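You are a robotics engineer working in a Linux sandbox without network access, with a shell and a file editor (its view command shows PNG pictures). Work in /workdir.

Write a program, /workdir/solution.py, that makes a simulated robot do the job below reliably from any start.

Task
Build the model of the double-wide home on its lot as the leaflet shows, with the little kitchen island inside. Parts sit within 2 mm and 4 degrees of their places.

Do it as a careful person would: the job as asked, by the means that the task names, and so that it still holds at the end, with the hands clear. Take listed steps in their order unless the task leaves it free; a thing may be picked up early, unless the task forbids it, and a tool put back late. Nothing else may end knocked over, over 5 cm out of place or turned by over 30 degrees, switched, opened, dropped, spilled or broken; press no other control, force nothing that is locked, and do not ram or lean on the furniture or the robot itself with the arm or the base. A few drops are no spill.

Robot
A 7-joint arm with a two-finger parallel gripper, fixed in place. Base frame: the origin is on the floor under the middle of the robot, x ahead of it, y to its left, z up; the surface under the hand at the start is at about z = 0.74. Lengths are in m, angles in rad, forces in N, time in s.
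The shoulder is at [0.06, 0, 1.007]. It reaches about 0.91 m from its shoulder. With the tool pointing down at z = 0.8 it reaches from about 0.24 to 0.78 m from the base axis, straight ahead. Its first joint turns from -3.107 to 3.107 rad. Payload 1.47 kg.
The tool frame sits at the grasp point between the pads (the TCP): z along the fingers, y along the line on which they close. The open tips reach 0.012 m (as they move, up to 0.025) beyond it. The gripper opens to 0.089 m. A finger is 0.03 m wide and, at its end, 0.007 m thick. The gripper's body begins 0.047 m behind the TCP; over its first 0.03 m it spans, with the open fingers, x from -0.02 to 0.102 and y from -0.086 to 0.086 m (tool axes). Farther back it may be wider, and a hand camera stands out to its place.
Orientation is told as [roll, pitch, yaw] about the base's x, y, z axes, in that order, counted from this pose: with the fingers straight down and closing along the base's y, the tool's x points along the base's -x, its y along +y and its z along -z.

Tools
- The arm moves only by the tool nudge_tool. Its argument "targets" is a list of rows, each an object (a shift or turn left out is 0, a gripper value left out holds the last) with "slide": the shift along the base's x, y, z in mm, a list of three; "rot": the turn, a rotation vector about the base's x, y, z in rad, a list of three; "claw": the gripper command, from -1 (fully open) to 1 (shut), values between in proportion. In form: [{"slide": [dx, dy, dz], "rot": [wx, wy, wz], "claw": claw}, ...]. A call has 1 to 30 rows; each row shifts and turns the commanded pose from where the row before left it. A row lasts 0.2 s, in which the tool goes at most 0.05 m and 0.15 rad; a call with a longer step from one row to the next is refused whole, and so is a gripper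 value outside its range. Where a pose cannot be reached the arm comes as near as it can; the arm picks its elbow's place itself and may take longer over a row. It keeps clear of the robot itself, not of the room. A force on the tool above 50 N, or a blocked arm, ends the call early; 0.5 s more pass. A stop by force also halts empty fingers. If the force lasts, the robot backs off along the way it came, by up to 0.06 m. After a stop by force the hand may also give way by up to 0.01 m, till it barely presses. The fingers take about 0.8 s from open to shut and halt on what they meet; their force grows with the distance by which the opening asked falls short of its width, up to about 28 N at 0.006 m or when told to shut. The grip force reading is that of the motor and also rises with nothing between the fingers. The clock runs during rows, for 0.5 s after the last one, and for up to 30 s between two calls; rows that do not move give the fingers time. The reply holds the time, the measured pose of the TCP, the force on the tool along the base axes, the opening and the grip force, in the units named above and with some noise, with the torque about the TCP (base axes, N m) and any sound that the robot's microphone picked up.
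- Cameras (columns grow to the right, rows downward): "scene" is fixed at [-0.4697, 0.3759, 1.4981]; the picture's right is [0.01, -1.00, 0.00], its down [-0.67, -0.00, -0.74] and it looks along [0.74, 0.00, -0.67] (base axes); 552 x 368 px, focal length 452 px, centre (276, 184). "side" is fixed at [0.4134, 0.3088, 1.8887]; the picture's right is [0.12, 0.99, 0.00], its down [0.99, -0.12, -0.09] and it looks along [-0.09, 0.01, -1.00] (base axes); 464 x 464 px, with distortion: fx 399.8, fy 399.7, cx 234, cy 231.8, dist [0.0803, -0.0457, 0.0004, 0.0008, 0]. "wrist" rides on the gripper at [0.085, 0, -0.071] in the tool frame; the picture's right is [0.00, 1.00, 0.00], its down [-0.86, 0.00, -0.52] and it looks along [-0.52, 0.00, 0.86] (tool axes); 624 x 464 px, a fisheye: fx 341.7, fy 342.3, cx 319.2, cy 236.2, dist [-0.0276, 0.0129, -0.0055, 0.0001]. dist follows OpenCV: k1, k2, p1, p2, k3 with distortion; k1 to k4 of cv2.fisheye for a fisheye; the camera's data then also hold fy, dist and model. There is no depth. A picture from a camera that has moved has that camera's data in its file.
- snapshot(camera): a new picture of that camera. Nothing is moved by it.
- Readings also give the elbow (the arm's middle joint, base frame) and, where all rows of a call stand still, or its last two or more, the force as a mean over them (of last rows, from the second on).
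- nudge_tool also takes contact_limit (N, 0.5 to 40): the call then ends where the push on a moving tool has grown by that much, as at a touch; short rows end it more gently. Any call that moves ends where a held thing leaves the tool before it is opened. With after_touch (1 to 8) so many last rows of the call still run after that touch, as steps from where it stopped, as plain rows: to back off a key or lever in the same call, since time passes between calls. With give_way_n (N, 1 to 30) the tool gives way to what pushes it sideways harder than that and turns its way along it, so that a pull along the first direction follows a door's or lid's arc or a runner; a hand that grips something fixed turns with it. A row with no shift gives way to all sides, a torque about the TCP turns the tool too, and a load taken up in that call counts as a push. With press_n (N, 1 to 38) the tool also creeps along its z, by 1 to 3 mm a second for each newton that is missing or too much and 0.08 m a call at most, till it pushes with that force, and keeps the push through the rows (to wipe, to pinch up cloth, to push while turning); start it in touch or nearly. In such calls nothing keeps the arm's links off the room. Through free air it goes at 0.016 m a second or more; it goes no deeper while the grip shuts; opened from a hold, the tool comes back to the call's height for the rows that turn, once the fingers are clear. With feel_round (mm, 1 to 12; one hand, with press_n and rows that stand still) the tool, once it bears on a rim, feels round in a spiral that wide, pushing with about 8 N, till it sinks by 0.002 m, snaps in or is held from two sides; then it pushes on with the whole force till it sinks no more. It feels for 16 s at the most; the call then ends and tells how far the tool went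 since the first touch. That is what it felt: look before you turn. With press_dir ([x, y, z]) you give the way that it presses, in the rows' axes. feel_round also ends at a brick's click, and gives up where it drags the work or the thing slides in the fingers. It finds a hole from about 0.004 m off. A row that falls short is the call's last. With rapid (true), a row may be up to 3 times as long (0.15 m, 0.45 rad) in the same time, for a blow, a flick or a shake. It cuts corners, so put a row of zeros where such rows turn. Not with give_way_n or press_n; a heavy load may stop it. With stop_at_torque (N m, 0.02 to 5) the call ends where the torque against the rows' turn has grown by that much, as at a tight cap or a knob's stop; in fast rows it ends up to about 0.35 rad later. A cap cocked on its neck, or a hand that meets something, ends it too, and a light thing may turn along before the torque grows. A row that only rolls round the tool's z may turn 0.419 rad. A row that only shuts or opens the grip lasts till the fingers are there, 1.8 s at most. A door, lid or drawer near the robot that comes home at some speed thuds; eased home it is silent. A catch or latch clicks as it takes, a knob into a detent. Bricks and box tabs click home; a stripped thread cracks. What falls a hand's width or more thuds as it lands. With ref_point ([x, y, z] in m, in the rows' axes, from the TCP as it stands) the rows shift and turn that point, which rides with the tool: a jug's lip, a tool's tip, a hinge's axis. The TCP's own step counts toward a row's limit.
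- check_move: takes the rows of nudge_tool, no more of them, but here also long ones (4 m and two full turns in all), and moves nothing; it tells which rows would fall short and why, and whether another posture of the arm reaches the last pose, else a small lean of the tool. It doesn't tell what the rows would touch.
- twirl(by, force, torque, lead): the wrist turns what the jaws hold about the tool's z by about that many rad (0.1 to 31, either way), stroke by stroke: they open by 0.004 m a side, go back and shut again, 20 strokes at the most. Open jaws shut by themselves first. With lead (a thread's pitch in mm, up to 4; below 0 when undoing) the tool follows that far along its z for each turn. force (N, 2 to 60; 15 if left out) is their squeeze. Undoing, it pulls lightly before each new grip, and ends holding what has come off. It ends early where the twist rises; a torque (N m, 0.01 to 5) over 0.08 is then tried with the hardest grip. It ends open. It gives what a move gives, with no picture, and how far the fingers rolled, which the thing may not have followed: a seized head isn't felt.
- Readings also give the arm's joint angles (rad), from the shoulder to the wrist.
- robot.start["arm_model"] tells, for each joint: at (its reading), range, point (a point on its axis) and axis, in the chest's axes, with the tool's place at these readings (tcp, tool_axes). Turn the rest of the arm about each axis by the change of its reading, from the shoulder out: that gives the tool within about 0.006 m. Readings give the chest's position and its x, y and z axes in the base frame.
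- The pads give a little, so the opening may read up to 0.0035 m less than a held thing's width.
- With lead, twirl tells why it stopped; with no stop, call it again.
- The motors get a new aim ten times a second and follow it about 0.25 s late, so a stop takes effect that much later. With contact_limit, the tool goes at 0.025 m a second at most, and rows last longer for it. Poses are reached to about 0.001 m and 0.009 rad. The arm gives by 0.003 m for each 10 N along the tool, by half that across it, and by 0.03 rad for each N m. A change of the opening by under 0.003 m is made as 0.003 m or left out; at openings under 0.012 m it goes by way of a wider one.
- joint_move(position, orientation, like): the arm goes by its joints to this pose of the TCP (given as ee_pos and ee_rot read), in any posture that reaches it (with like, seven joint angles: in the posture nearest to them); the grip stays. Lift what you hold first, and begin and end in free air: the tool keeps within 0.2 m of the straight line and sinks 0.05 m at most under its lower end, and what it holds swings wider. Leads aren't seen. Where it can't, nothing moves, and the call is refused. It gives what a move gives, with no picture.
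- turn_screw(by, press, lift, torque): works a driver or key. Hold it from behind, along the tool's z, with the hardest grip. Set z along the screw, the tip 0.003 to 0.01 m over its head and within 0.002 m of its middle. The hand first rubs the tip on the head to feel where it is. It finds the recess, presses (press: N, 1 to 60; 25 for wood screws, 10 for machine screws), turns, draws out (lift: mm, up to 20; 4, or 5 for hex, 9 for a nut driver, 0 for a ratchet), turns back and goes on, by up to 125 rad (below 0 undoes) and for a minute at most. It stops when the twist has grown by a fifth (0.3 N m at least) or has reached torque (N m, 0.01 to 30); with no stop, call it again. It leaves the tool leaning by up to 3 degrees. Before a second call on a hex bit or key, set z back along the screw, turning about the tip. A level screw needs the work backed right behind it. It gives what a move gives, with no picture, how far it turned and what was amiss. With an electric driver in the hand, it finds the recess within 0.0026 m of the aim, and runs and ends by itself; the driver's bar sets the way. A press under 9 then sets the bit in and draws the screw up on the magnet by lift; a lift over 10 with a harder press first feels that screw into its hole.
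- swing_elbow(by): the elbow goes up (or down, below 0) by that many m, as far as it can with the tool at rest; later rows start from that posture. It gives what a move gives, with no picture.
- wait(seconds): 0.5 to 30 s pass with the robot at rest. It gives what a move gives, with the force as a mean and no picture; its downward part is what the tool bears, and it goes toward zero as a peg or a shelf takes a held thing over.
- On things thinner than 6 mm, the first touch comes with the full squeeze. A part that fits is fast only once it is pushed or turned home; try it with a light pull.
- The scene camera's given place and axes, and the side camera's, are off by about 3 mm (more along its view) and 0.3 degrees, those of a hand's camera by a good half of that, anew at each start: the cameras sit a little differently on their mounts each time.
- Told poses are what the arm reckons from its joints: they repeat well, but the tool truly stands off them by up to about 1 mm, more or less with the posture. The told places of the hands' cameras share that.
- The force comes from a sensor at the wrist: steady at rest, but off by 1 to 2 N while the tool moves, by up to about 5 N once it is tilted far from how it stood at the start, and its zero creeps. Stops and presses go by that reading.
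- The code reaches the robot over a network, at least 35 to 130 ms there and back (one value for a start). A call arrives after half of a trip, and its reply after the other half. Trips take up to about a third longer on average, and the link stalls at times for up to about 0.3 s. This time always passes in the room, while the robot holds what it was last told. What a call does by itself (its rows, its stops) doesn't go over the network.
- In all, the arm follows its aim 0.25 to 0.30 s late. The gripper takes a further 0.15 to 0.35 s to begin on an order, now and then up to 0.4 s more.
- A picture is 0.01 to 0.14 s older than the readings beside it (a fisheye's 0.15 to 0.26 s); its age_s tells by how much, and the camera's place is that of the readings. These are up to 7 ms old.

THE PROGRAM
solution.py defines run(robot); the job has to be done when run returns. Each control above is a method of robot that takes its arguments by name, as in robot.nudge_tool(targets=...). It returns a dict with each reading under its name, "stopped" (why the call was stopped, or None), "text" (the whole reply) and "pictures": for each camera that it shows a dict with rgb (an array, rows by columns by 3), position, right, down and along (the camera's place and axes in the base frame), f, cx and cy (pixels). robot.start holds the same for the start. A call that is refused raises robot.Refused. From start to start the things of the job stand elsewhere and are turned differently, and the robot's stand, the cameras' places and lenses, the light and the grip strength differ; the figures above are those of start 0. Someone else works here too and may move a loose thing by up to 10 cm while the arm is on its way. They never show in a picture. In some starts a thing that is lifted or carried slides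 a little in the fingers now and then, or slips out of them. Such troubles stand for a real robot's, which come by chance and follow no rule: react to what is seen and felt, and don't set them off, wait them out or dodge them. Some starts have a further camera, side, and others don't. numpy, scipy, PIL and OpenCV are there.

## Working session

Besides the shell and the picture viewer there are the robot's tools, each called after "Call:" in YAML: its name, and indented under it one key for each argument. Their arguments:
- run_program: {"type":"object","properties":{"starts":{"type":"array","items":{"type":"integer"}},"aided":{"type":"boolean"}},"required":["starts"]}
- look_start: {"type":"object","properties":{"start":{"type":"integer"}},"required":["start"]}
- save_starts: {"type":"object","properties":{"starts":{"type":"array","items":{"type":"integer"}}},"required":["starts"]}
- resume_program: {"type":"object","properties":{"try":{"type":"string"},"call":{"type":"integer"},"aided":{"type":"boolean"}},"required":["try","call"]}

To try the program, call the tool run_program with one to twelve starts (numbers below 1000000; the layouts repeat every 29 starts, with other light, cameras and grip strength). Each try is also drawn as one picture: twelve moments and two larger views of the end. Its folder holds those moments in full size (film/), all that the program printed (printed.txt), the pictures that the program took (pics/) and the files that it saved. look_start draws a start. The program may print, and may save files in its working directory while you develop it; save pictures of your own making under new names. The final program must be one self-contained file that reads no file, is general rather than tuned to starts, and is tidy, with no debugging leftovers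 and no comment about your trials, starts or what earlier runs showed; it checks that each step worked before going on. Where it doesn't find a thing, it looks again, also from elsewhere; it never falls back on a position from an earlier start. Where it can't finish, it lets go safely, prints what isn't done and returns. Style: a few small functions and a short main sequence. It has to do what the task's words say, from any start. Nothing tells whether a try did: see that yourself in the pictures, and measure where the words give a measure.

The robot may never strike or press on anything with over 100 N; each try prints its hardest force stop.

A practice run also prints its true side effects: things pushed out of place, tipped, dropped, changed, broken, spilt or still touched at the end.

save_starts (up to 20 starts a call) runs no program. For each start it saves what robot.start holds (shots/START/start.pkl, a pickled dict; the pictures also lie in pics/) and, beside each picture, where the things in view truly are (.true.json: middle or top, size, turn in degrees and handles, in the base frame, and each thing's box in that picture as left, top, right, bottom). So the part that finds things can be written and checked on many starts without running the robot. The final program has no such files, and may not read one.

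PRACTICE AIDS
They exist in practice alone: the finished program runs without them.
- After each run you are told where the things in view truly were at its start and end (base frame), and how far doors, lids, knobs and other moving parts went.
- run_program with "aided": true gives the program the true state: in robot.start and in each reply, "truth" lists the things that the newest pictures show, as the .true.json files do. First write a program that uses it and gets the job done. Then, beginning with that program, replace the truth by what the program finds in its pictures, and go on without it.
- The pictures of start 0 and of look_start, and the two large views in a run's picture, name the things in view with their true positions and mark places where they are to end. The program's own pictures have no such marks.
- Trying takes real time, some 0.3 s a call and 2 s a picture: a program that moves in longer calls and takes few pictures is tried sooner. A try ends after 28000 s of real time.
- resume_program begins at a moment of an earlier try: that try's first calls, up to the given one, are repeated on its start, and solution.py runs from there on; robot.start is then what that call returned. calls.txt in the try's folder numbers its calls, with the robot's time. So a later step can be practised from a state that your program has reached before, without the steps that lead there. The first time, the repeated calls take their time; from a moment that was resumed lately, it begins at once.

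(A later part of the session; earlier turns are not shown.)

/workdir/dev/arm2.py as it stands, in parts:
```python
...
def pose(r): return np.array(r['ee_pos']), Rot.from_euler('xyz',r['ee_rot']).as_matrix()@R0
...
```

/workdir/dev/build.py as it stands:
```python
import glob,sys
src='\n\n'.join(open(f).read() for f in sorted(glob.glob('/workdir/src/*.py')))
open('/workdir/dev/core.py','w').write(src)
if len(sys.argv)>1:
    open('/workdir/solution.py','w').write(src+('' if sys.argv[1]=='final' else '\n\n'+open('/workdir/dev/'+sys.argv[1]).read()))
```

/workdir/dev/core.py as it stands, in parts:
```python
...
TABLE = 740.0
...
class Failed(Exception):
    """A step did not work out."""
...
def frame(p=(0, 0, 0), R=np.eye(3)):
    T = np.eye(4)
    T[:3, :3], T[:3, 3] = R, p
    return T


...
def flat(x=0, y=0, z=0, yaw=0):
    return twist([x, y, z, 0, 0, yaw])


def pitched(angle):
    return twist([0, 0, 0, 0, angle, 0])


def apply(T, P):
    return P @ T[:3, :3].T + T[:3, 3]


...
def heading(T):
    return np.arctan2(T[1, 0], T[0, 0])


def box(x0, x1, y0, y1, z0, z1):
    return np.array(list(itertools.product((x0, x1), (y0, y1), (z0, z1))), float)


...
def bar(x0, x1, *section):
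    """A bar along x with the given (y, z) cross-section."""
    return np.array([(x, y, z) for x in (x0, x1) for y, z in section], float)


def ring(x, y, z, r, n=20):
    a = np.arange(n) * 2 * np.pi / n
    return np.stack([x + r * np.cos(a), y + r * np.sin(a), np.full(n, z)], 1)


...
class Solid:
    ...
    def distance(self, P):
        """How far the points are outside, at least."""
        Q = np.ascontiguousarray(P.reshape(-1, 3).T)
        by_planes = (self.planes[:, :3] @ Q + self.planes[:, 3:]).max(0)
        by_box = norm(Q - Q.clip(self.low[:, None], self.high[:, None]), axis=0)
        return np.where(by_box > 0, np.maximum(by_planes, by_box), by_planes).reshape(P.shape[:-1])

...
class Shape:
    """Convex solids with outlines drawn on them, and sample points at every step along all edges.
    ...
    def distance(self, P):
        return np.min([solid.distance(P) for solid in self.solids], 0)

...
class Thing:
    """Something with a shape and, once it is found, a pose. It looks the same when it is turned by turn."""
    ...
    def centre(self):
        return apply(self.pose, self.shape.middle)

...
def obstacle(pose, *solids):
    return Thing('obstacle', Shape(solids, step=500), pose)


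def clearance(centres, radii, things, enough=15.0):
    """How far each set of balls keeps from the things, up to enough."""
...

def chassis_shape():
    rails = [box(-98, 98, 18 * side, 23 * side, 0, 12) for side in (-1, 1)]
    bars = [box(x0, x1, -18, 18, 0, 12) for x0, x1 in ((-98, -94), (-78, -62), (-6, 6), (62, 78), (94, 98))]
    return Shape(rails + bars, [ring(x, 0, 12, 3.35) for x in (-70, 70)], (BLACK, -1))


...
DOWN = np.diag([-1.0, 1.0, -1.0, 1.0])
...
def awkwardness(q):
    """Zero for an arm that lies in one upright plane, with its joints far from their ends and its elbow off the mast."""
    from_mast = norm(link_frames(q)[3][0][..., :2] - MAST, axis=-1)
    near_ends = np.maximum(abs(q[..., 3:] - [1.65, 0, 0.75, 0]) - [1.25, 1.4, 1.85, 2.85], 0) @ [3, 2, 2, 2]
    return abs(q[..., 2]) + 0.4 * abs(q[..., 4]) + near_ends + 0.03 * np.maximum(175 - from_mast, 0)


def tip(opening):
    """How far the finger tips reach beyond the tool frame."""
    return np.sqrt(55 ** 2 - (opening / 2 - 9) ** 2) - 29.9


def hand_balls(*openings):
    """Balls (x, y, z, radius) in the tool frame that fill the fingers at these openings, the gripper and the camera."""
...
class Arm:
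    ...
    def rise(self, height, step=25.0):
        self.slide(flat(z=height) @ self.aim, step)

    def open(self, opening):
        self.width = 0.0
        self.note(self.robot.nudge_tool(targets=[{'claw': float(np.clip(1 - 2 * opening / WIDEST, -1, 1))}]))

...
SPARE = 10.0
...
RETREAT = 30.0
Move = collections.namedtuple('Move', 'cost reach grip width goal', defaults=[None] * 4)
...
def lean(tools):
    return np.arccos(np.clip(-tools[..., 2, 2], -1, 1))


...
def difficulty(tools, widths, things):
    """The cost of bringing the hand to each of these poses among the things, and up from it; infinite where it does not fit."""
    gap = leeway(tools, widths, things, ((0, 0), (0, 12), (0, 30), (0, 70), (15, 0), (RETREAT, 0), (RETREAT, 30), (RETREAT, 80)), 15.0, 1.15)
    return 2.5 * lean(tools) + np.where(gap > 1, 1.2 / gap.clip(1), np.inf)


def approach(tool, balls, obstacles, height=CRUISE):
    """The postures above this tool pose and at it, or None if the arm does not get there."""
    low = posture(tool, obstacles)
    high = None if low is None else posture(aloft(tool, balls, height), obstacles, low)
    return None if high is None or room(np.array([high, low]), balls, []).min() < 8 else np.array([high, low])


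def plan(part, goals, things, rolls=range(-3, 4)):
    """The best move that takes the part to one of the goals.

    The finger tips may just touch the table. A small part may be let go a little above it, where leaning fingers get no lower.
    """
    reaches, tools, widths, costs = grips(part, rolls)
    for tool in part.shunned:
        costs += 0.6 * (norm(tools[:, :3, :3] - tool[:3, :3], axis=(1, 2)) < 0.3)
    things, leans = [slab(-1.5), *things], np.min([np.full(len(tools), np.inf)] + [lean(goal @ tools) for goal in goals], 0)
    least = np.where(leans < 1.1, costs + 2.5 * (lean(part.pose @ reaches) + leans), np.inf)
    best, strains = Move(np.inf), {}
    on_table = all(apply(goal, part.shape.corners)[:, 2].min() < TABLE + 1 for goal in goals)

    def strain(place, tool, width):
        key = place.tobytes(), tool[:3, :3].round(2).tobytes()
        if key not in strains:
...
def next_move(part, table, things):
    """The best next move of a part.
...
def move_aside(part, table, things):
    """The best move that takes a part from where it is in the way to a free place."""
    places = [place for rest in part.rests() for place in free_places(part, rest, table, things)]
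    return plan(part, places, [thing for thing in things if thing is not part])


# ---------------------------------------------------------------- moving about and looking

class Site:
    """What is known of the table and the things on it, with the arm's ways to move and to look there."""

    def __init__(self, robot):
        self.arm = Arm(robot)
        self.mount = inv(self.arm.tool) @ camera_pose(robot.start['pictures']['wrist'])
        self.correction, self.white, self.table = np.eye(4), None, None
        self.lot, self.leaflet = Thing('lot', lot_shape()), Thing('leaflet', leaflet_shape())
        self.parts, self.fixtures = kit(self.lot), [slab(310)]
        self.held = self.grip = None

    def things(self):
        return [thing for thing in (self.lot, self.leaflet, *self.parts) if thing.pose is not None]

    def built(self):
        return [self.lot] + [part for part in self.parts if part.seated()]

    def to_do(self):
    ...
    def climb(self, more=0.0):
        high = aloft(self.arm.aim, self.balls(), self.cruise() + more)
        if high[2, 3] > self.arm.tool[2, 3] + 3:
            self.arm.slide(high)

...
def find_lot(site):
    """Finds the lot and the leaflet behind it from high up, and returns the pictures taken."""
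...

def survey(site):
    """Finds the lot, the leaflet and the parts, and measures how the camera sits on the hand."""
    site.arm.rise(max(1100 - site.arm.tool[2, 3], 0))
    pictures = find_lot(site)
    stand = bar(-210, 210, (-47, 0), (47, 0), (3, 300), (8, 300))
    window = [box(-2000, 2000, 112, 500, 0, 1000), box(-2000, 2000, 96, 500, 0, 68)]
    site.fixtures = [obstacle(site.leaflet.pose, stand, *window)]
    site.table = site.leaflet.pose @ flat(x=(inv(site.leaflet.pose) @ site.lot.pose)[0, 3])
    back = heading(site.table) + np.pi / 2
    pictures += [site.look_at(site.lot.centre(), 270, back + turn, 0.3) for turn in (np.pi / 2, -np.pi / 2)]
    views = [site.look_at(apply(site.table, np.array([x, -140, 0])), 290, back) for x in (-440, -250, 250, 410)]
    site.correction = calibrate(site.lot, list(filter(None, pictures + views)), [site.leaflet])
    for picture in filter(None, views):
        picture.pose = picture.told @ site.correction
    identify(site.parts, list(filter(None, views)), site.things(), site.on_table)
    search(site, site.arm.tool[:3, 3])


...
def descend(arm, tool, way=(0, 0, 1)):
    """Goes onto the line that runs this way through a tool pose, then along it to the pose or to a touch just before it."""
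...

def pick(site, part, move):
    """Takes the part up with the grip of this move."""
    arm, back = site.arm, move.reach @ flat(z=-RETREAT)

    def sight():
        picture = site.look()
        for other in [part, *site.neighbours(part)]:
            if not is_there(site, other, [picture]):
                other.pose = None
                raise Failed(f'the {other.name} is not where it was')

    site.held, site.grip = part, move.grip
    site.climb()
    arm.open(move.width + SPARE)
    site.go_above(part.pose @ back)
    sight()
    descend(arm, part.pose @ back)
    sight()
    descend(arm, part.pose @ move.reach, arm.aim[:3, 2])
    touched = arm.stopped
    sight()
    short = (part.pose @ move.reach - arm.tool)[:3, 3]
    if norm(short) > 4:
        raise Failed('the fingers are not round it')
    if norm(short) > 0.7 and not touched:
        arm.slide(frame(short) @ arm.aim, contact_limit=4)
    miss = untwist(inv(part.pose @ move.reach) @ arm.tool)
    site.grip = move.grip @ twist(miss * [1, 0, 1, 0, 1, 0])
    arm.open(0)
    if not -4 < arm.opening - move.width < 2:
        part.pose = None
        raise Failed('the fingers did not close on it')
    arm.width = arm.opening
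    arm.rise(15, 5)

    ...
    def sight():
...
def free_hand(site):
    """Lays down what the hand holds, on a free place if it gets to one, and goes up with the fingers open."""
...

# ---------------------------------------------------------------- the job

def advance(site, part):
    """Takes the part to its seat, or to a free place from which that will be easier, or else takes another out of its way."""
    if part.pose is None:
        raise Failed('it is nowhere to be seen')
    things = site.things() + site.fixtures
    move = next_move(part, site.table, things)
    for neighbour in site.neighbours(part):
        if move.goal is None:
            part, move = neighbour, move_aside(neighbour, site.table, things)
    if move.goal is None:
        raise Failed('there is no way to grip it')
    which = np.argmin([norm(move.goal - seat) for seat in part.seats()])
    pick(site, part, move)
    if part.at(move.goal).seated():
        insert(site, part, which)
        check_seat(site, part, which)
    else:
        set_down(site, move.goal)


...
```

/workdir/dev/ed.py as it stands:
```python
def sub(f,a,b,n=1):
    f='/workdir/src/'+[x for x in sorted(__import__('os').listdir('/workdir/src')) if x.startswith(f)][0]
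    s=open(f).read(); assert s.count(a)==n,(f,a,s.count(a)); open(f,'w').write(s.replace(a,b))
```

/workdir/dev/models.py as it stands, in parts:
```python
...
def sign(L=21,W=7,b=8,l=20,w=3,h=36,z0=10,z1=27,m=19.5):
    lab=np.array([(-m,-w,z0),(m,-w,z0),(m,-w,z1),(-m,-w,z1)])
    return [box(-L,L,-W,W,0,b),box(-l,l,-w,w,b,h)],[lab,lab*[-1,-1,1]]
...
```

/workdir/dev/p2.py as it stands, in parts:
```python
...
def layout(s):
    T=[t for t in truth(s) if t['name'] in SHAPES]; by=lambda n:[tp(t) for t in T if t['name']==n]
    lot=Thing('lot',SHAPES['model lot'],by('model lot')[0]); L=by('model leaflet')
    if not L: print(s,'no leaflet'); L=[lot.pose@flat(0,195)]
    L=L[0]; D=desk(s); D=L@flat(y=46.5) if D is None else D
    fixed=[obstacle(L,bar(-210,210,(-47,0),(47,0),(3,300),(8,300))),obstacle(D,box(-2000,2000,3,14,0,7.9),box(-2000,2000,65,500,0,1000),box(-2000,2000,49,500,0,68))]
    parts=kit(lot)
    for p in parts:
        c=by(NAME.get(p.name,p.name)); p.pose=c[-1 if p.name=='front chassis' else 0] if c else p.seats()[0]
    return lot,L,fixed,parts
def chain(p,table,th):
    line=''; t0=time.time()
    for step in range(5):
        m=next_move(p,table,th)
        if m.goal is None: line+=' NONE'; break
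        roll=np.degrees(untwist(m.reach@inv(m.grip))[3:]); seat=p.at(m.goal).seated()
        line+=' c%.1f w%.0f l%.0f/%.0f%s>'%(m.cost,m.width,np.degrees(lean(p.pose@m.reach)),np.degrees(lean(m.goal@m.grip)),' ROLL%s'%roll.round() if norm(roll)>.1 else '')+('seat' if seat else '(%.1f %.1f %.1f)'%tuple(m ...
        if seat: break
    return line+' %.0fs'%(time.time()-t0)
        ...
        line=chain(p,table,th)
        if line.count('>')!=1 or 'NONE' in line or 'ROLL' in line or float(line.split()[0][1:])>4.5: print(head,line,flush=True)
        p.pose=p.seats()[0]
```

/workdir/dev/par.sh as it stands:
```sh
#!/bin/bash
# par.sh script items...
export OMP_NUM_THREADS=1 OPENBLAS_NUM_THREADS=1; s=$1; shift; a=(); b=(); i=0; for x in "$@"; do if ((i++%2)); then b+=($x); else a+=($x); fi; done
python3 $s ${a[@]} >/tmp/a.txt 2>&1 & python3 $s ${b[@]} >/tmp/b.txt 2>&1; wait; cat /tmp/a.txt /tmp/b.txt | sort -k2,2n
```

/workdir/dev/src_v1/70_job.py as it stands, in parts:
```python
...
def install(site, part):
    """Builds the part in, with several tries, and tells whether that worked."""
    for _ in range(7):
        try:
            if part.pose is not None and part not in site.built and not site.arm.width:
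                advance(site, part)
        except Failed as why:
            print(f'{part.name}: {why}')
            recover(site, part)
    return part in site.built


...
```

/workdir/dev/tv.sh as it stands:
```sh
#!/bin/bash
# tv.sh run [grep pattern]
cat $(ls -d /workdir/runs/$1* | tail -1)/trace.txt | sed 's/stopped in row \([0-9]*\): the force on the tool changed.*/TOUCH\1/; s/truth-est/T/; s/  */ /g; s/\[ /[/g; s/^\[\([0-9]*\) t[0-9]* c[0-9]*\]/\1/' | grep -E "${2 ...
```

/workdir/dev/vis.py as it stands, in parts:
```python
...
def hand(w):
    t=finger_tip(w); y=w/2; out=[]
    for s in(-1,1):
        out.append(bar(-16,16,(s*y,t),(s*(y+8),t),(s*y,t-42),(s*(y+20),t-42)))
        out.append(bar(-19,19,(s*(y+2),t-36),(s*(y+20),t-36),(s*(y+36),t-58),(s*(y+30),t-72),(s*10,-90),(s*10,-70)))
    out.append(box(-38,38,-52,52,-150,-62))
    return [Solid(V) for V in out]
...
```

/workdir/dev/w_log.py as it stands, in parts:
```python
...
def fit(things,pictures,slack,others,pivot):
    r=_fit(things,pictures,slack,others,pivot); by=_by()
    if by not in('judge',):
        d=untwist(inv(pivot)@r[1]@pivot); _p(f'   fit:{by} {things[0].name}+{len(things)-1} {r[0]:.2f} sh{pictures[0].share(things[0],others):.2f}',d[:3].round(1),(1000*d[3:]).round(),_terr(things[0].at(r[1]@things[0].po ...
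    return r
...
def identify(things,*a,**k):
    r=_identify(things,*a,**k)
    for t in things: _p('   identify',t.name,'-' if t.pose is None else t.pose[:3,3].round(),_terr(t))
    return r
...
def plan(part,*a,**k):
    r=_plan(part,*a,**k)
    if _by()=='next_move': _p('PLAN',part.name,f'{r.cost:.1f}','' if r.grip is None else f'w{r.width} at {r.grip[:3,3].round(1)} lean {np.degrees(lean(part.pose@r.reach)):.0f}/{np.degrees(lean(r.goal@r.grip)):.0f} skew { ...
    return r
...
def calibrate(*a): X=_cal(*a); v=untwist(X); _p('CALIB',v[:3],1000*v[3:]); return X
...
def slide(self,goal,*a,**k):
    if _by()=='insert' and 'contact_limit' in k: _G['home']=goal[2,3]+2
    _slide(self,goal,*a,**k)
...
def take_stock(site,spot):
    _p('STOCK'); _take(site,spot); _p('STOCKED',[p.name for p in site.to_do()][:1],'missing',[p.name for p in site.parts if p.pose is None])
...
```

```bash
cd /workdir/dev; export OMP_NUM_THREADS=1 OPENBLAS_NUM_THREADS=1; python3 - <<'EOF'
from ed import sub
sub('20', '''def chassis_shape():''', '''def rim_shape():
    """The raised back edge of the table."""
    return Shape([bar(-550, 550, (0, 0), (4.8, 10), (13.5, 10), (13.5, 0))], step=5)


def chassis_shape():''')
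sub('50', '''        costs += 0.6 * (norm''', '''        costs += 1.2 * (norm''')
sub('50', '''    return plan(part, places, [thing for thing in things if thing is not part])
''', '''    return plan(part, places, [thing for thing in things if thing is not part])


def plan_drag(part, things):
    """The best way to draw a low part into the open with the shut fingers on its top. It follows them about half of the way."""
    things, corners = [thing for thing in things if thing is not part], apply(part.pose, part.shape.corners)
    top = corners[corners[:, 2] > corners[:, 2].max() - 1].mean(0)
    if top[2] > TABLE + 20 or part.shape.distance(apply(inv(part.pose), ring(*top - [0, 0, 1.5], 3))).max() > 0:
        return Move(np.inf)
    strokes, P = ring(0, 0, 0, 30, 24), apply(part.pose, part.shape.points)
    gaps = np.array([clearance(P + share * strokes[:, None], 0, things, 40.0) for share in (0, 0.25, 0.5, 1)])
    stroke, gains = strokes[gaps.sum(0).argmax()], np.diff(gaps[:, gaps.sum(0).argmax()])
    tools = np.array([flat(*top + [0, 0, 3], yaw) @ pitched(pitch) @ DOWN @ flat(x=15 * np.sign(pitch), z=-tip(0))
                      for yaw in np.arange(24) * np.pi / 12 for pitch in np.arange(-4, 5) * 0.17])
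    costs = sum(difficulty(frame(share * stroke) @ tools, np.zeros(len(tools)), things) for share in (0, 0.5, 1))
    best = Move(np.inf)
    for tool, cost in zip(tools, costs if gains[:2].sum() > 3 else []):
        q = approach(tool, hand_balls(0), things) if cost < best.cost else None
        if q is not None and cost + awkwardness(q).max() < best.cost:
            best = Move(cost + awkwardness(q).max(), inv(part.pose) @ tool, None, 0.0, frame(stroke / 2) @ part.pose)
    return best
''')
sub('60', '''def survey(site):
    """Finds the lot, the leaflet and the parts, and measures how the camera sits on the hand."""
    site.arm.rise(max(1100 - site.arm.tool[2, 3], 0))
    pictures = find_lot(site)
    stand = bar(-210, 210, (-47, 0), (47, 0), (3, 300), (8, 300))
    window = [box(-2000, 2000, 112, 500, 0, 1000), box(-2000, 2000, 96, 500, 0, 68)]
    site.fixtures = [obstacle(site.leaflet.pose, stand, *window)]
''', '''def find_fixtures(site, pictures):
    """The leaflet's stand, the table's rim and the window beyond it. The rim is behind the stand, where the pictures show it."""
    rim = Thing('rim', rim_shape(), flat(*site.leaflet.pose[:2, 3], TABLE, heading(site.leaflet.pose)) @ flat(y=49))
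    support, move = fit([rim], pictures, (0.01, 12, 0.01, 1e-4, 1e-4, 0.02), site.things(), rim.pose) if pictures else (0, None)
    rim.pose = move @ rim.pose if support > 0.5 else rim.pose
    window = obstacle(rim.pose, box(-2000, 2000, 63, 500, 0, 1000), box(-2000, 2000, 47, 500, 0, 68))
    return [obstacle(site.leaflet.pose, bar(-210, 210, (-47, 0), (47, 0), (3, 300), (8, 300))), rim, window]


def survey(site):
    """Finds the lot, the leaflet and the parts, and measures how the camera sits on the hand."""
    site.arm.rise(max(1100 - site.arm.tool[2, 3], 0))
    pictures = find_lot(site)
    site.fixtures = find_fixtures(site, [])
''')
sub('60', '''    site.correction = calibrate(site.lot, list(filter(None, pictures + views)), [site.leaflet])
    for picture in filter(None, views):
        picture.pose = picture.told @ site.correction
    identify(site.parts, list(filter(None, views)), site.things(), site.on_table)
''', '''    pictures, views = list(filter(None, pictures)), list(filter(None, views))
    site.correction = calibrate(site.lot, pictures + views, [site.leaflet])
    for picture in views:
        picture.pose = picture.told @ site.correction
    identify(site.parts, views, site.things(), site.on_table)
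    site.fixtures = find_fixtures(site, views)
''')
sub('70', '''def pick(site, part, move):
    """Takes the part up with the grip of this move."""
    arm, back = site.arm, move.reach @ flat(z=-RETREAT)
''', '''def reach_for(site, part, reach, opening):
    """Brings the hand to a pose in the part's frame, and looks on the way whether the part and its neighbours are still there."""
    arm, back = site.arm, reach @ flat(z=-RETREAT)
''')
sub('70', '''    site.held, site.grip = part, move.grip
    site.climb()
    arm.open(move.width + SPARE)
''', '''    site.climb()
    arm.open(opening)
''')
sub('70', '''    descend(arm, part.pose @ move.reach, arm.aim[:3, 2])
    touched = arm.stopped
    sight()
    short = (part.pose @ move.reach - arm.tool)[:3, 3]
    if norm(short) > 4:
        raise Failed('the fingers are not round it')
    if norm(short) > 0.7 and not touched:
        arm.slide(frame(short) @ arm.aim, contact_limit=4)
    miss =''', '''    descend(arm, part.pose @ reach, arm.aim[:3, 2])
    touched = arm.stopped
    sight()
    short = (part.pose @ reach - arm.tool)[:3, 3]
    if norm(short) > 4:
        raise Failed('the fingers are not at it')
    if norm(short) > 0.7 and not touched:
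        arm.slide(frame(short) @ arm.aim, contact_limit=4)


def pick(site, part, move):
    """Takes the part up with the grip of this move."""
    arm = site.arm
    site.held, site.grip = part, move.grip
    reach_for(site, part, move.reach, move.width + SPARE)
    miss =''')
sub('70', '''# ---------------------------------------------------------------- the job
''', '''def drag(site, part, move):
    """Draws the part along the table with the shut fingers on its top, and looks where it has got to."""
    arm = site.arm
    reach_for(site, part, move.reach, 0)
    arm.slide(flat(z=-6) @ arm.aim, 1.2, contact_limit=3)
    arm.slide(frame(2 * (move.goal - part.pose)[:3, 3]) @ arm.aim, 3, press_n=4, press_dir=[0, 0, -1])
    arm.rise(6)
    part.pose = move.goal
    free_hand(site)
    take_stock(site, part.centre())


# ---------------------------------------------------------------- the job
''')
sub('70', '''    """Takes the part to its seat, or to a free place from which that will be easier, or else takes another out of its way."""
''', '''    """Takes the part to its seat, or to a freer place from which that will be easier, or else takes another out of its way."""
''')
sub('70', '''    move = next_move(part, site.table, things)
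    for neighbour''', '''    move = next_move(part, site.table, things)
    stroke = plan_drag(part, things) if move.cost > 7 else Move(np.inf)
    if stroke.goal is not None:
        return drag(site, part, stroke)
    for neighbour''')
s=open('p2.py').read()
s=s.replace("obstacle(D,box(-2000,2000,3,14,0,7.9),box(-2000,2000,65,500,0,1000),box(-2000,2000,49,500,0,68))]","Thing('rim',rim_shape(),D@flat(y=2.3)),obstacle(D@flat(y=2.3),box(-2000,2000,63,500,0,1000),box(-2000,2000,47,500,0,68))]")
s=s.replace("""        if m.goal is None: line+=' NONE'; break
""","""        d=plan_drag(p,th) if m.cost>7 else Move(np.inf)
        if d.goal is not None:
            line+=' c%.1f DRAG(c%.1f l%.0f %s)'%(m.cost,d.cost,np.degrees(lean(p.pose@d.reach)),(inv(table)@(d.goal-p.pose))[:2,3].round()); p.pose=d.goal; continue
        if m.goal is None: line+=' NONE'; break
""").replace("range(5)","range(7)").replace("'NONE' in line","'NONE' in line or 'DRAG' in line")
open('p2.py','w').write(s)
EOF
python3 build.py w_log.py; time ./par.sh p2.py 3 4 5 8 9 10 17 18 19 22 24 26 27 0 | cut -c1-190
```

```text
x 0 island at(-421,24,-59) r757  c2.3 w13 l10/10>(0.0 0.0 1.0) c2.0 w36 l0/0>seat 6s
x 3 canopy at(259,9,4) r637  c2.1 w31 l20/20>(0.0 0.0 1.0) c0.8 w55 l0/0>seat 8s
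x 3 stairway at(-265,-7,1) r660  c5.9 w24 l20/20>(0.0 0.0 1.0) c2.7 w30 l0/0>seat 4s
x 4 canopy at(271,7,-2) r611  c1.4 w31 l10/10>(0.0 0.0 1.0) c0.9 w55 l0/0>seat 8s
x 4 island at(-440,21,-128) r806  c5.2 w36 l30/30>(0.0 0.0 1.0) c1.9 w36 l0/0>seat 13s
x 5 island at(-240,28,114) r682  c10.0 DRAG(c4.6 l29 [ -4. -14.]) c3.9 w36 l20/20>(0.0 0.0 1.0) c2.0 w36 l0/0>seat 8s
x 8 island at(-271,46,-135) r698  c3.3 w13 l10/10>(0.0 0.0 1.0) c1.9 w36 l0/0>seat 6s
x 8 stairway at(-427,-16,-65) r727  c4.0 w30 l20/20>(0.0 0.0 1.0) c2.5 w30 l0/0>seat 6s
x 10 stairway at(-330,27,-161) r669  c1.8 w30 l0/0>(0.0 0.0 1.0) c2.7 w30 l0/0>seat 4s
x 17 island at(-415,12,71) r779  c4.7 w36 l20/20>seat 1s
x 17 stairway at(-246,-40,153) r636  c4.0 w30 l20/20>(0.0 0.0 1.0) c2.6 w30 l0/0>seat 4s
x 18 island at(-409,-2,-26) r780  c3.3 w13 l20/20>(0.0 0.0 1.0) c1.8 w36 l0/0>seat 8s
x 18 porch at(-302,10,80) r714  c1.9 w40 l10/10>(0.0 0.0 1.0) c1.9 w58 l0/0>seat 6s
x 18 stairway at(-427,-66,50) r753  c2.8 w30 l10/10>(0.0 0.0 1.0) c2.9 w30 l0/0>seat 4s
x 19 stairway at(-400,24,47) r651  c4.7 w30 l0/0>seat 0s
x 22 island at(-260,35,177) r718  c10.2 DRAG(c3.3 l19 [-14.  -4.]) c6.2 w13 l15/10 ROLL[-11.  -0.   2.]>(0.0 0.0 1.0) c2.0 w36 l0/0>seat 13s
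x 22 porch at(-271,-15,-1) r681  c2.2 w40 l10/10>(0.0 0.0 1.0) c2.1 w58 l10/10>seat 5s
x 24 island at(-358,44,-78) r740  c2.3 w13 l10/10>(0.0 0.0 1.0) c2.0 w36 l0/0>seat 5s
x 26 canopy at(275,15,7) r627  c1.2 w31 l10/10>(0.0 0.0 1.0) c0.9 w55 l0/0>seat 8s
x 26 island at(-335,34,-145) r764  c4.8 w36 l20/20>seat 1s
x 26 stairway at(-389,-10,-19) r762  c5.5 w30 l30/30>(0.0 0.0 1.0) c3.5 w30 l0/0>seat 8s
x 27 canopy at(262,8,100) r693  c5.3 w55 l11/10 ROLL[-0. -4. -1.]>(0.0 0.0 1.0) c0.9 w55 l0/0>seat 11s
x 27 island at(-402,-22,-88) r762  c3.4 w13 l20/20>(0.0 0.0 1.0) c1.9 w36 l0/0>seat 8s
x 27 stairway at(-453,-35,170) r782  c5.3 w30 l30/30>(0.0 0.0 1.0) c2.6 w30 l0/0>seat 9s
real	2m22.228s
user	3m43.373s
sys	0m21.660s
```

```bash
cd /workdir/dev; export OMP_NUM_THREADS=1 OPENBLAS_NUM_THREADS=1; python3 - <<'EOF'
from ed import sub
sub('50', '''    strokes, P = ring(0, 0, 0, 30, 24), apply(part.pose, part.shape.points)
    gaps = np.array([clearance(P + share * strokes[:, None], 0, things, 40.0) for share in (0, 0.25, 0.5, 1)])
    stroke, gains = strokes[gaps.sum(0).argmax()], np.diff(gaps[:, gaps.sum(0).argmax()])
''', '''    strokes, P = np.vstack([ring(0, 0, 0, 18), ring(0, 0, 0, 30)]), apply(part.pose, part.shape.points)
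    gaps = np.array([clearance(P + share * strokes[:, None], 0, things, 40.0) for share in (0, 0.25, 0.5, 1)])
    k = ([0, 1, 3, 1] @ gaps).argmax()
    stroke, gain = strokes[k], gaps[2, k] - gaps[0, k]
''')
sub('50', 'costs if gains[:2].sum() > 3 else []', 'costs if gain > 3 else []')
EOF
python3 build.py w_log.py; for r in 025_start116 025_start118 025_start122 025_start123 024_start128; do echo == $r; ./tv.sh $r | grep -B9 -A14 'not seen to sit' | grep -vE 'look_at|nudge \[0 0 0\]|is_there' | cut -c1-140; done
```

```text
== 025_start116
466 nudge [-0.05 0.01 -26. ] 0 -> [350.4 226.8 829.2] F [-0.4 -0.7 0.6] op 55.9 TOUCH8
467 PRESS 5.5 {} from 16.1 to 16.0 [0.7 0.5]
468 PRESS 5.5 {'feel_round': 4} from 16.0 to -0.0 [-3.5 -1.4]
469 PRESS 9 {} from -0.0 to -0.0 [0.2 0.2]
473 look 88 check_seat 
473 fit:sight_building lot+10 0.77 sh0.05 [0.6 0.6 0.4] [1. -1. 1.] T [-0.1 -0.3 -0.4] yaw 0.2 tilt 0/0
473 fit:check_seat canopy+0 0.91 sh0.04 [-1.5 -2. 0.1] [-5. 1. 6.] T [0.6 -0.6 -0.3] yaw -0.1 tilt 0/0
473 FAILED it is not seen to sit in its seat
477 STOCK
488 fit:sight_building lot+10 0.70 sh0.23 [-1.1 -0.4 -0.2] [-11. 4. -1.] T [0.7 -0.9 0.2] yaw 0.3 tilt 0/1
488 SIGHT canopy 0.40 T [1.1 -0.2 0.3] yaw 0.2 tilt 0/1
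== 025_start118
386 nudge [0.01 -0.03 -16. ] 0 -> [286.5 305.2 854.5] F [0.5 -0.6 1.3] op 18.5 TOUCH8
387 PRESS 5.5 {} from 8.5 to 8.1 [-0.1 0.1]
388 PRESS 5.5 {'feel_round': 4} from 8.1 to -0.2 [-0.8 0.8]
389 PRESS 9 {} from -0.2 to -0.2 [0.3 0.4]
393 look 77 check_seat 
393 fit:sight_building lot+6 0.79 sh0.12 [-0.7 0.4 0.2] [-1. -0. -5.] T [-1.4 -0.4 -0.2] yaw -0.4 tilt 0/0
393 fit:check_seat cooler roof+0 0.88 sh0.36 [1.9 -0.8 -0.1] [-4. -1. 10.] T [-1.2 0.3 -0.2] yaw 0.4 tilt 0/0
393 FAILED it is not seen to sit in its seat
395 STOCK
407 fit:sight_building lot+6 0.57 sh0.26 [-0.2 0. 0. ] [-1. -0. 1.] T [-1.3 -0.6 -0. ] yaw -0.4 tilt 0/0
407 fit:sight_building lot+6 0.57 sh0.26 [-0.2 0. 0. ] [-2. -0. 1.] T [-1.3 -0.5 -0. ] yaw -0.4 tilt 0/0
407 fit:sight_building lot+6 0.57 sh0.26 [-0.2 0. 0. ] [-2. -0. 1.] T [-1.3 -0.6 -0. ] yaw -0.4 tilt 0/0
407 SIGHT cooler roof 0.68 T [-1.2 0.2 -0.6] yaw 0.5 tilt 0/0
== 025_start122
349 fit:sight_load porch+0 0.74 sh0.19 [-0.1 0.1 -0. ] [0. -0. -0.] T [-1.2 1.3 -0.1] yaw -0.4 tilt 0/0
349 fit:sight_load porch+0 0.74 sh0.19 [-0.5 0.1 0.2] [0. 4. -0.] T [-0.9 1.3 0.1] yaw -0.4 tilt 0/0
351 nudge [-0.01 -0.02 -17.2 ] 0 -> [338.7 13.2 781. ] F [0.3 -0.4 -0.2] op 58.0 TOUCH15
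352 PRESS 5.5 {} from -0.2 to -0.2 [0.1 0. ]
353 PRESS 9 {} from -0.2 to -0.3 [0.1 0. ]
357 look 69 check_seat 
357 fit:sight_building lot+8 0.86 sh0.06 [-0.1 0. 0.6] [1. 1. 0.] T [-1.1 0.7 -0.5] yaw -0.4 tilt 0/0
357 fit:check_seat porch+0 0.87 sh0.12 [-0. -2.4 -2. ] [-1. -1. 1.] T [-3.2 1.1 1.5] yaw -0.5 tilt 0/0
357 FAILED it is not seen to sit in its seat
361 STOCK
372 fit:sight_building lot+8 0.79 sh0.29 [0.1 -0.1 0.2] [0. -3. -3.] T [-1.1 0.8 -0.2] yaw -0.2 tilt 0/0
372 SIGHT porch 0.61 T [-0.5 1.2 0.4] yaw -0.4 tilt 0/0
386 SIGHT porch 0.62 T [-0.7 1.3 -0.1] yaw -0.4 tilt 0/0
386 STOCKED ['stairway'] missing []
== 025_start123
473 nudge [0.06 0.05 -17.2 ] 0 -> [252.3 88.3 795.8] F [0.4 0.5 -0.3] op 41.9 TOUCH9
474 PRESS 5.5 {} from 6.8 to 6.1 [0.7 -0.2]
475 PRESS 5.5 {'feel_round': 4} from 6.1 to -1.4 [0.8 -1. ]
476 PRESS 9 {} from -1.4 to -1.4 [0.3 0.1]
480 look 90 check_seat 
480 fit:sight_building lot+11 0.76 sh0.20 [0.4 0.6 2. ] [-0. -6. 1.] T [-0.4 -0.7 -1.8] yaw 0.3 tilt 0/0
480 fit:check_seat sign+0 0.82 sh0.54 [-1.5 -1.4 -2. ] [6. 3. 1.] T [-0.7 0.8 -0. ] yaw 0.2 tilt 0/0
480 FAILED it is not seen to sit in its seat
484 STOCK
495 fit:sight_building lot+11 0.70 sh0.21 [1.3 1.7 0.2] [-3. 4. -7.] T [-2. 0.6 -0.2] yaw 0.7 tilt 0/0
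495 SIGHT sign 0.47 T [-0.9 0.7 0.1] yaw 0.4 tilt 0/1
== 024_start128
312 fit:sight_load island+0 0.34 sh0.42 [0.3 0. 0. ] [0. 0. -0.] T [-2.4 -1.2 1.1] yaw 0.3 tilt 1/0
312 fit:sight_load island+0 0.80 sh0.42 [-2.8 -0.2 0.1] [0. 3. -0.] T [-0.4 1.1 1.1] yaw 0.3 tilt 1/0
314 nudge [0.01 0.11 -40. ] 0 -> [329.7 277.6 805.6] F [-0.6 -0.4 0.3] op 36.0 TOUCH28
315 PRESS 5.5 {} from 3.9 to -0.2 [0.1 0.1]
316 PRESS 9 {} from -0.2 to -0.3 [0.1 0.1]
320 look 59 check_seat 
320 fit:sight_building lot+4 0.84 sh0.14 [0. -0. -0.2] [1. -1. -0.] T [-0.2 0. 0.2] yaw 0.3 tilt 0/0
320 fit:check_seat island+0 0.00 sh0.00 [-0. 0. 0.] [0. 0. -0.] T [-0.1 0.7 -0.3] yaw 0.2 tilt 0/0
320 FAILED it is not seen to sit in its seat
324 STOCK
334 fit:sight_building lot+4 0.80 sh0.24 [-0.4 -0.3 -0.3] [5. -1. 0.] T [-0.7 0. 0.3] yaw 0.3 tilt 0/0
334 SIGHT island 0.60 T [-0.8 0. 0.2] yaw 0.3 tilt 0/1
```

```bash
cd /workdir; python3 dev/build.py w_log.py; ls runs/025_start118 | grep -v look
```

```text
calls.txt
film
film.png
pics
printed.txt
solution.py
trace.txt
```

Call:
run_program:
  starts: [150,167,133,140,131,135]
  aided: true

```text
start 150: the program ran to its end; ended at 959 s after 610 calls; force stops 0; side effects: none; picture: runs/028_start150/film.png
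truly, at the start (base frame, m): model lot middle [0.347, 0.287, 0.755], turned -48.0 degrees; model chassis middle [0.223, 0.437, 0.746], turned 44.0 degrees; model chassis middle [0.149, 0.47, 0.746], turned 44.0 degrees; cream model section middle [0.103, 0.538, 0.76], turned 41.0 degrees; grey model section middle [0.016, 0.606, 0.76], turned -125.0 degrees; model island middle [0.307, 0.636, 0.746], turned 69.0 degrees; cooler roof middle [0.489, 0.121, 0.755], turned 44.0 degrees; chimney roof middle [0.546, 0.064, 0.758], turned 45.0 degrees; ridge cap middle [0.632, 0.025, 0.752], turned 44.0 degrees; model porch middle [0.22, 0.638, 0.748], turned -39.0 degrees; model stairway middle [0.137, 0.735, 0.746], turned -4.0 degrees; porch canopy middle [0.608, 0.226, 0.768], turned 76.0 degrees; model tree middle [0.702, 0.187, 0.778], turned -48.0 degrees; yard sign middle [0.736, 0.121, 0.758], turned -103.0 degrees
truly, at the end (base frame, m): model lot middle [0.347, 0.287, 0.755], turned -48.0 degrees; model chassis middle [0.398, 0.332, 0.758], turned 132.0 degrees; model chassis middle [0.357, 0.295, 0.758], turned 131.0 degrees; cream model section middle [0.357, 0.295, 0.784], turned -48.0 degrees; grey model section middle [0.398, 0.332, 0.784], turned 132.0 degrees; model island middle [0.33, 0.325, 0.775], turned 132.0 degrees; cooler roof middle [0.356, 0.294, 0.813], turned -48.0 degrees; chimney roof middle [0.4, 0.334, 0.816], turned 132.0 degrees; ridge cap middle [0.378, 0.314, 0.819], turned -48.0 degrees; model porch middle [0.34, 0.241, 0.76], turned -49.0 degrees; model stairway middle [0.316, 0.219, 0.758], turned -49.0 degrees; porch canopy middle [0.341, 0.241, 0.78], turned -48.0 degrees; model tree middle [0.228, 0.322, 0.79], turned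 -155.0 degrees; yard sign middle [0.254, 0.264, 0.77], turned 132.0 degrees; model leaflet middle [0.457, 0.445, 0.89], turned -45.0 degrees; wide window middle [0.535, 0.535, 1.085], slid to -0.0 (shut 0.0, open 0.3)
truly, parts that move: wide window slides from 0 (shut) to 300 (open) mm: -0 at the start, -0 to -0 on the way, -0 at the end
island: the fingers are not at it

start 167: the program ran to its end; ended at 1285 s after 664 calls; force stops 0; side effects: none; picture: runs/028_start167/film.png
truly, at the start (base frame, m): model lot middle [0.324, 0.317, 0.755], turned -41.0 degrees; model chassis middle [0.166, 0.451, 0.746], turned 40.0 degrees; model chassis middle [0.087, 0.501, 0.746], turned 47.0 degrees; cream model section middle [0.061, 0.572, 0.76], turned 45.0 degrees; grey model section middle [0.028, 0.666, 0.76], turned -134.0 degrees; model island middle [0.263, 0.689, 0.746], turned 132.0 degrees; cooler roof middle [0.481, 0.157, 0.755], turned 44.0 degrees; chimney roof middle [0.547, 0.086, 0.758], turned 43.0 degrees; ridge cap middle [0.582, 0.016, 0.752], turned -139.0 degrees; model porch middle [0.22, 0.662, 0.748], turned -46.0 degrees; model stairway middle [0.169, 0.703, 0.746], turned -81.0 degrees; porch canopy middle [0.624, 0.243, 0.768], turned -132.0 degrees; model tree middle [0.742, 0.184, 0.778], turned 128.0 degrees; yard sign middle [0.695, 0.226, 0.758], turned -88.0 degrees; model leaflet middle [0.422, 0.481, 0.89], turned -45.0 degrees; wide window middle [0.499, 0.57, 1.085], slid to -0.0 (shut 0.0, open 0.3)
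truly, at the end (base frame, m): model lot middle [0.325, 0.315, 0.755], turned -41.0 degrees; model chassis middle [0.37, 0.365, 0.758], turned -41.0 degrees; model chassis middle [0.334, 0.325, 0.758], turned 139.0 degrees; cream model section middle [0.333, 0.325, 0.784], turned -41.0 degrees; grey model section middle [0.369, 0.366, 0.784], turned 139.0 degrees; model island middle [0.239, 0.671, 0.746], turned 128.0 degrees; cooler roof middle [0.481, 0.157, 0.755], turned 44.0 degrees; chimney roof middle [0.547, 0.086, 0.758], turned 43.0 degrees; ridge cap middle [0.582, 0.016, 0.752], turned -139.0 degrees; model porch middle [0.087, 0.479, 0.748], turned -135.0 degrees; model stairway middle [0.169, 0.703, 0.746], turned -81.0 degrees; porch canopy middle [0.624, 0.243, 0.768], turned -132.0 degrees; model tree middle [0.742, 0.184, 0.778], turned 128.0 degrees; yard sign middle [0.695, 0.226, 0.758], turned -88.0 degrees; model leaflet middle [0.42, 0.476, 0.89], turned -44.0 degrees; wide window middle [0.499, 0.57, 1.085], slid to -0.0 (shut 0.0, open 0.3)
truly, parts that move: wide window slides from 0 (shut) to 300 (open) mm: -0 at the start, -0 to -0 on the way, -0 at the end
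island: the fingers did not close on it
island: the island is not where it was
island: the hand met something on its way
Not built in: island, chimney roof, cooler roof, ridge cap, porch, stairway, canopy, sign, tree

start 133: the program ran to its end; ended at 948 s after 588 calls; force stops 0; side effects: none; picture: runs/028_start133/film.png
truly, at the start (base frame, m): model lot middle [0.433, 0.033, 0.755], turned -88.0 degrees; model chassis middle [0.474, 0.233, 0.746], turned -4.0 degrees; model chassis middle [0.466, 0.316, 0.746], turned 3.0 degrees; cream model section middle [0.434, 0.415, 0.76], turned -8.0 degrees; grey model section middle [0.5, 0.582, 0.76], turned 97.0 degrees; model island middle [0.651, 0.507, 0.746], turned -19.0 degrees; cooler roof middle [0.462, -0.178, 0.755], turned -2.0 degrees; chimney roof middle [0.468, -0.258, 0.758], turned 0.0 degrees; ridge cap middle [0.495, -0.369, 0.752], turned 32.0 degrees; model porch middle [0.414, 0.584, 0.748], turned -88.0 degrees; model stairway middle [0.599, 0.338, 0.746], turned 63.0 degrees; porch canopy middle [0.638, -0.39, 0.768], turned 50.0 degrees; model tree middle [0.664, -0.302, 0.778], turned -16.0 degrees; yard sign middle [0.671, -0.204, 0.758], turned 72.0 degrees
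truly, at the end (base frame, m): model lot middle [0.432, 0.031, 0.755], turned -88.0 degrees; model chassis middle [0.499, 0.033, 0.758], turned -88.0 degrees; model chassis middle [0.444, 0.032, 0.758], turned 92.0 degrees; cream model section middle [0.445, 0.032, 0.784], turned -88.0 degrees; grey model section middle [0.5, 0.033, 0.784], turned 92.0 degrees; model island middle [0.444, 0.072, 0.775], turned 92.0 degrees; cooler roof middle [0.443, 0.031, 0.813], turned -88.0 degrees; chimney roof middle [0.502, 0.033, 0.816], turned 92.0 degrees; ridge cap middle [0.473, 0.032, 0.819], turned -88.0 degrees; model porch middle [0.397, 0.0, 0.76], turned 91.0 degrees; model stairway middle [0.364, -0.001, 0.758], turned -88.0 degrees; porch canopy middle [0.397, 0.0, 0.78], turned 91.0 degrees; model tree middle [0.364, 0.135, 0.79], turned -96.0 degrees; yard sign middle [0.345, 0.074, 0.77], turned -88.0 degrees; model leaflet middle [0.639, 0.092, 0.89], turned -90.0 degrees; wide window middle [0.756, 0.1, 1.085], slid to -0.0 (shut 0.0, open 0.3)
truly, parts that move: wide window slides from 0 (shut) to 300 (open) mm: -0 at the start, -0 to -0 on the way, -0 at the end
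back chassis: the back chassis is not where it was

start 140: the program ran to its end; ended at 920 s after 573 calls; force stops 0; side effects: none; picture: runs/028_start140/film.png
truly, at the start (base frame, m): model lot middle [0.349, 0.275, 0.755], turned -50.0 degrees; model chassis middle [0.196, 0.408, 0.746], turned 40.0 degrees; model chassis middle [0.115, 0.482, 0.746], turned 46.0 degrees; cream model section middle [0.065, 0.529, 0.76], turned 44.0 degrees; grey model section middle [-0.022, 0.623, 0.76], turned -112.0 degrees; model island middle [0.217, 0.723, 0.746], turned -121.0 degrees; cooler roof middle [0.519, 0.141, 0.755], turned 47.0 degrees; chimney roof middle [0.622, 0.109, 0.758], turned 49.0 degrees; ridge cap middle [0.619, 0.017, 0.752], turned 45.0 degrees; model porch middle [0.197, 0.598, 0.748], turned -58.0 degrees; model stairway middle [0.152, 0.713, 0.746], turned 28.0 degrees; porch canopy middle [0.629, -0.055, 0.768], turned -88.0 degrees; model tree middle [0.757, 0.184, 0.778], turned -177.0 degrees; yard sign middle [0.734, 0.113, 0.758], turned 93.0 degrees; model leaflet middle [0.449, 0.447, 0.89], turned -43.0 degrees; wide window middle [0.535, 0.535, 1.085], slid to -0.0 (shut 0.0, open 0.3)
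truly, at the end (base frame, m): model lot middle [0.35, 0.275, 0.755], turned -50.0 degrees; model chassis middle [0.402, 0.318, 0.758], turned 130.0 degrees; model chassis middle [0.36, 0.283, 0.758], turned -50.0 degrees; cream model section middle [0.359, 0.283, 0.784], turned -50.0 degrees; grey model section middle [0.401, 0.318, 0.784], turned 130.0 degrees; model island middle [0.333, 0.315, 0.775], turned -50.0 degrees; cooler roof middle [0.357, 0.282, 0.813], turned -50.0 degrees; chimney roof middle [0.402, 0.32, 0.816], turned 130.0 degrees; ridge cap middle [0.379, 0.301, 0.819], turned -50.0 degrees; model porch middle [0.341, 0.23, 0.76], turned -50.0 degrees; model stairway middle [0.316, 0.209, 0.758], turned -50.0 degrees; porch canopy middle [0.341, 0.23, 0.78], turned -50.0 degrees; model tree middle [0.232, 0.315, 0.79], turned -106.0 degrees; yard sign middle [0.255, 0.256, 0.77], turned 130.0 degrees; model leaflet middle [0.449, 0.447, 0.89], turned -43.0 degrees; wide window middle [0.535, 0.535, 1.085], slid to -0.0 (shut 0.0, open 0.3)
truly, parts that move: wide window slides from 0 (shut) to 300 (open) mm: -0 at the start, -0 to -0 on the way, -0 at the end
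tree: it is not seen to sit in its seat

start 131: the program ran to its end; ended at 1084 s after 666 calls; force stops 0; side effects: none; picture: runs/028_start131/film.png
truly, at the start (base frame, m): model lot middle [0.341, 0.278, 0.755], turned -40.0 degrees; model chassis middle [0.225, 0.448, 0.746], turned 39.0 degrees; model chassis middle [0.156, 0.481, 0.746], turned 45.0 degrees; cream model section middle [0.103, 0.526, 0.76], turned 44.0 degrees; grey model section middle [0.049, 0.599, 0.76], turned 42.0 degrees; model island middle [0.007, 0.643, 0.746], turned 62.0 degrees; cooler roof middle [0.485, 0.133, 0.755], turned 43.0 degrees; chimney roof middle [0.548, 0.076, 0.758], turned 45.0 degrees; ridge cap middle [0.655, -0.01, 0.752], turned 74.0 degrees; model porch middle [0.232, 0.614, 0.748], turned -33.0 degrees; model stairway middle [0.174, 0.707, 0.746], turned -47.0 degrees; porch canopy middle [0.639, 0.212, 0.768], turned 143.0 degrees; model tree middle [0.683, 0.264, 0.778], turned 170.0 degrees; yard sign middle [0.708, 0.179, 0.758], turned 52.0 degrees; model leaflet middle [0.457, 0.446, 0.89], turned -45.0 degrees; wide window middle [0.535, 0.535, 1.085], slid to -0.0 (shut 0.0, open 0.3)
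truly, at the end (base frame, m): model lot middle [0.341, 0.278, 0.755], turned -40.0 degrees; model chassis middle [0.385, 0.33, 0.758], turned -40.0 degrees; model chassis middle [0.35, 0.287, 0.758], turned 140.0 degrees; cream model section middle [0.35, 0.288, 0.784], turned -40.0 degrees; grey model section middle [0.385, 0.33, 0.784], turned 140.0 degrees; model island middle [0.32, 0.313, 0.775], turned 140.0 degrees; cooler roof middle [0.349, 0.286, 0.813], turned -40.0 degrees; chimney roof middle [0.387, 0.332, 0.816], turned 140.0 degrees; ridge cap middle [0.368, 0.309, 0.819], turned 140.0 degrees; model porch middle [0.341, 0.231, 0.76], turned -40.0 degrees; model stairway middle [0.32, 0.206, 0.758], turned -40.0 degrees; porch canopy middle [0.341, 0.231, 0.78], turned 140.0 degrees; model tree middle [0.219, 0.295, 0.79], turned -166.0 degrees; yard sign middle [0.252, 0.242, 0.77], turned -40.0 degrees; model leaflet middle [0.457, 0.446, 0.89], turned -45.0 degrees; wide window middle [0.535, 0.535, 1.085], slid to -0.0 (shut 0.0, open 0.3)
truly, parts that move: wide window slides from 0 (shut) to 300 (open) mm: -0 at the start, -0 to -0 on the way, -0 at the end
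front chassis: it slipped out of the fingers
cream section: it slipped out of the fingers
ridge cap: it is not seen to sit in its seat
canopy: it slipped out of the fingers

start 135: the program ran to its end; ended at 4560 s after 2355 calls; force stops 0; side effects: none; picture: runs/028_start135/film.png
truly, at the start (base frame, m): model lot middle [0.329, -0.016, 0.755], turned -89.0 degrees; model chassis middle [0.333, 0.21, 0.746], turned -1.0 degrees; model chassis middle [0.394, 0.281, 0.746], turned 1.0 degrees; cream model section middle [0.378, 0.372, 0.76], turned 13.0 degrees; grey model section middle [0.37, 0.503, 0.76], turned -163.0 degrees; model island middle [0.502, 0.457, 0.746], turned 83.0 degrees; cooler roof middle [0.346, -0.218, 0.755], turned 3.0 degrees; chimney roof middle [0.338, -0.298, 0.758], turned 0.0 degrees; ridge cap middle [0.331, -0.382, 0.752], turned -9.0 degrees; model porch middle [0.535, 0.355, 0.748], turned -93.0 degrees; model stairway middle [0.548, 0.431, 0.746], turned -43.0 degrees; porch canopy middle [0.518, -0.331, 0.768], turned 71.0 degrees; model tree middle [0.57, -0.429, 0.778], turned -165.0 degrees; yard sign middle [0.482, -0.247, 0.758], turned 83.0 degrees; model leaflet middle [0.524, 0.031, 0.89], turned -90.0 degrees; wide window middle [0.656, 0.05, 1.085], slid to -0.0 (shut 0.0, open 0.3)
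truly, at the end (base frame, m): model lot middle [0.328, -0.016, 0.755], turned -89.0 degrees; model chassis middle [0.395, -0.014, 0.758], turned -89.0 degrees; model chassis middle [0.341, -0.015, 0.758], turned -89.0 degrees; cream model section middle [0.341, -0.015, 0.784], turned -89.0 degrees; grey model section middle [0.396, -0.014, 0.784], turned 91.0 degrees; model island middle [0.34, 0.025, 0.775], turned -89.0 degrees; cooler roof middle [0.339, -0.015, 0.813], turned -89.0 degrees; chimney roof middle [0.398, -0.014, 0.816], turned 91.0 degrees; ridge cap middle [0.369, -0.015, 0.819], turned -89.0 degrees; model porch middle [0.293, -0.046, 0.76], turned 91.0 degrees; model stairway middle [0.26, -0.047, 0.758], turned -89.0 degrees; porch canopy middle [0.293, -0.046, 0.78], turned -89.0 degrees; model tree middle [0.261, 0.088, 0.79], turned -168.0 degrees; yard sign middle [0.242, 0.028, 0.77], turned -89.0 degrees; red double breaker middle [0.215, -0.535, 0.777], turned -90.0 degrees; blue breaker middle [0.215, -0.604, 0.777], turned -90.0 degrees
truly, parts that move: wide window slides from 0 (shut) to 300 (open) mm: -0 at the start, -0 to -0 on the way, -0 at the end
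front chassis: it is nowhere to be seen
grey section: there is no free way
grey section: the lot is not where it was
island: it does not sit in the fingers as it did
island: it does not sit in the fingers as it did
island: the island is not where it was
island: it does not sit in the fingers as it did
island: it is not seen to sit in its seat
chimney roof: there is no free way
chimney roof: the lot is not where it was
chimney roof: the chimney roof is not where it was
cooler roof: the lot is not where it was
ridge cap: it is not seen to sit in its seat
stairway: it is not seen to sit in its seat
sign: it slipped out of the fingers
tree: it does not sit in the fingers as it did
tree: it is not seen to sit in its seat
porch: it is nowhere to be seen
porch: it is nowhere to be seen
Not built in: porch, canopy
```

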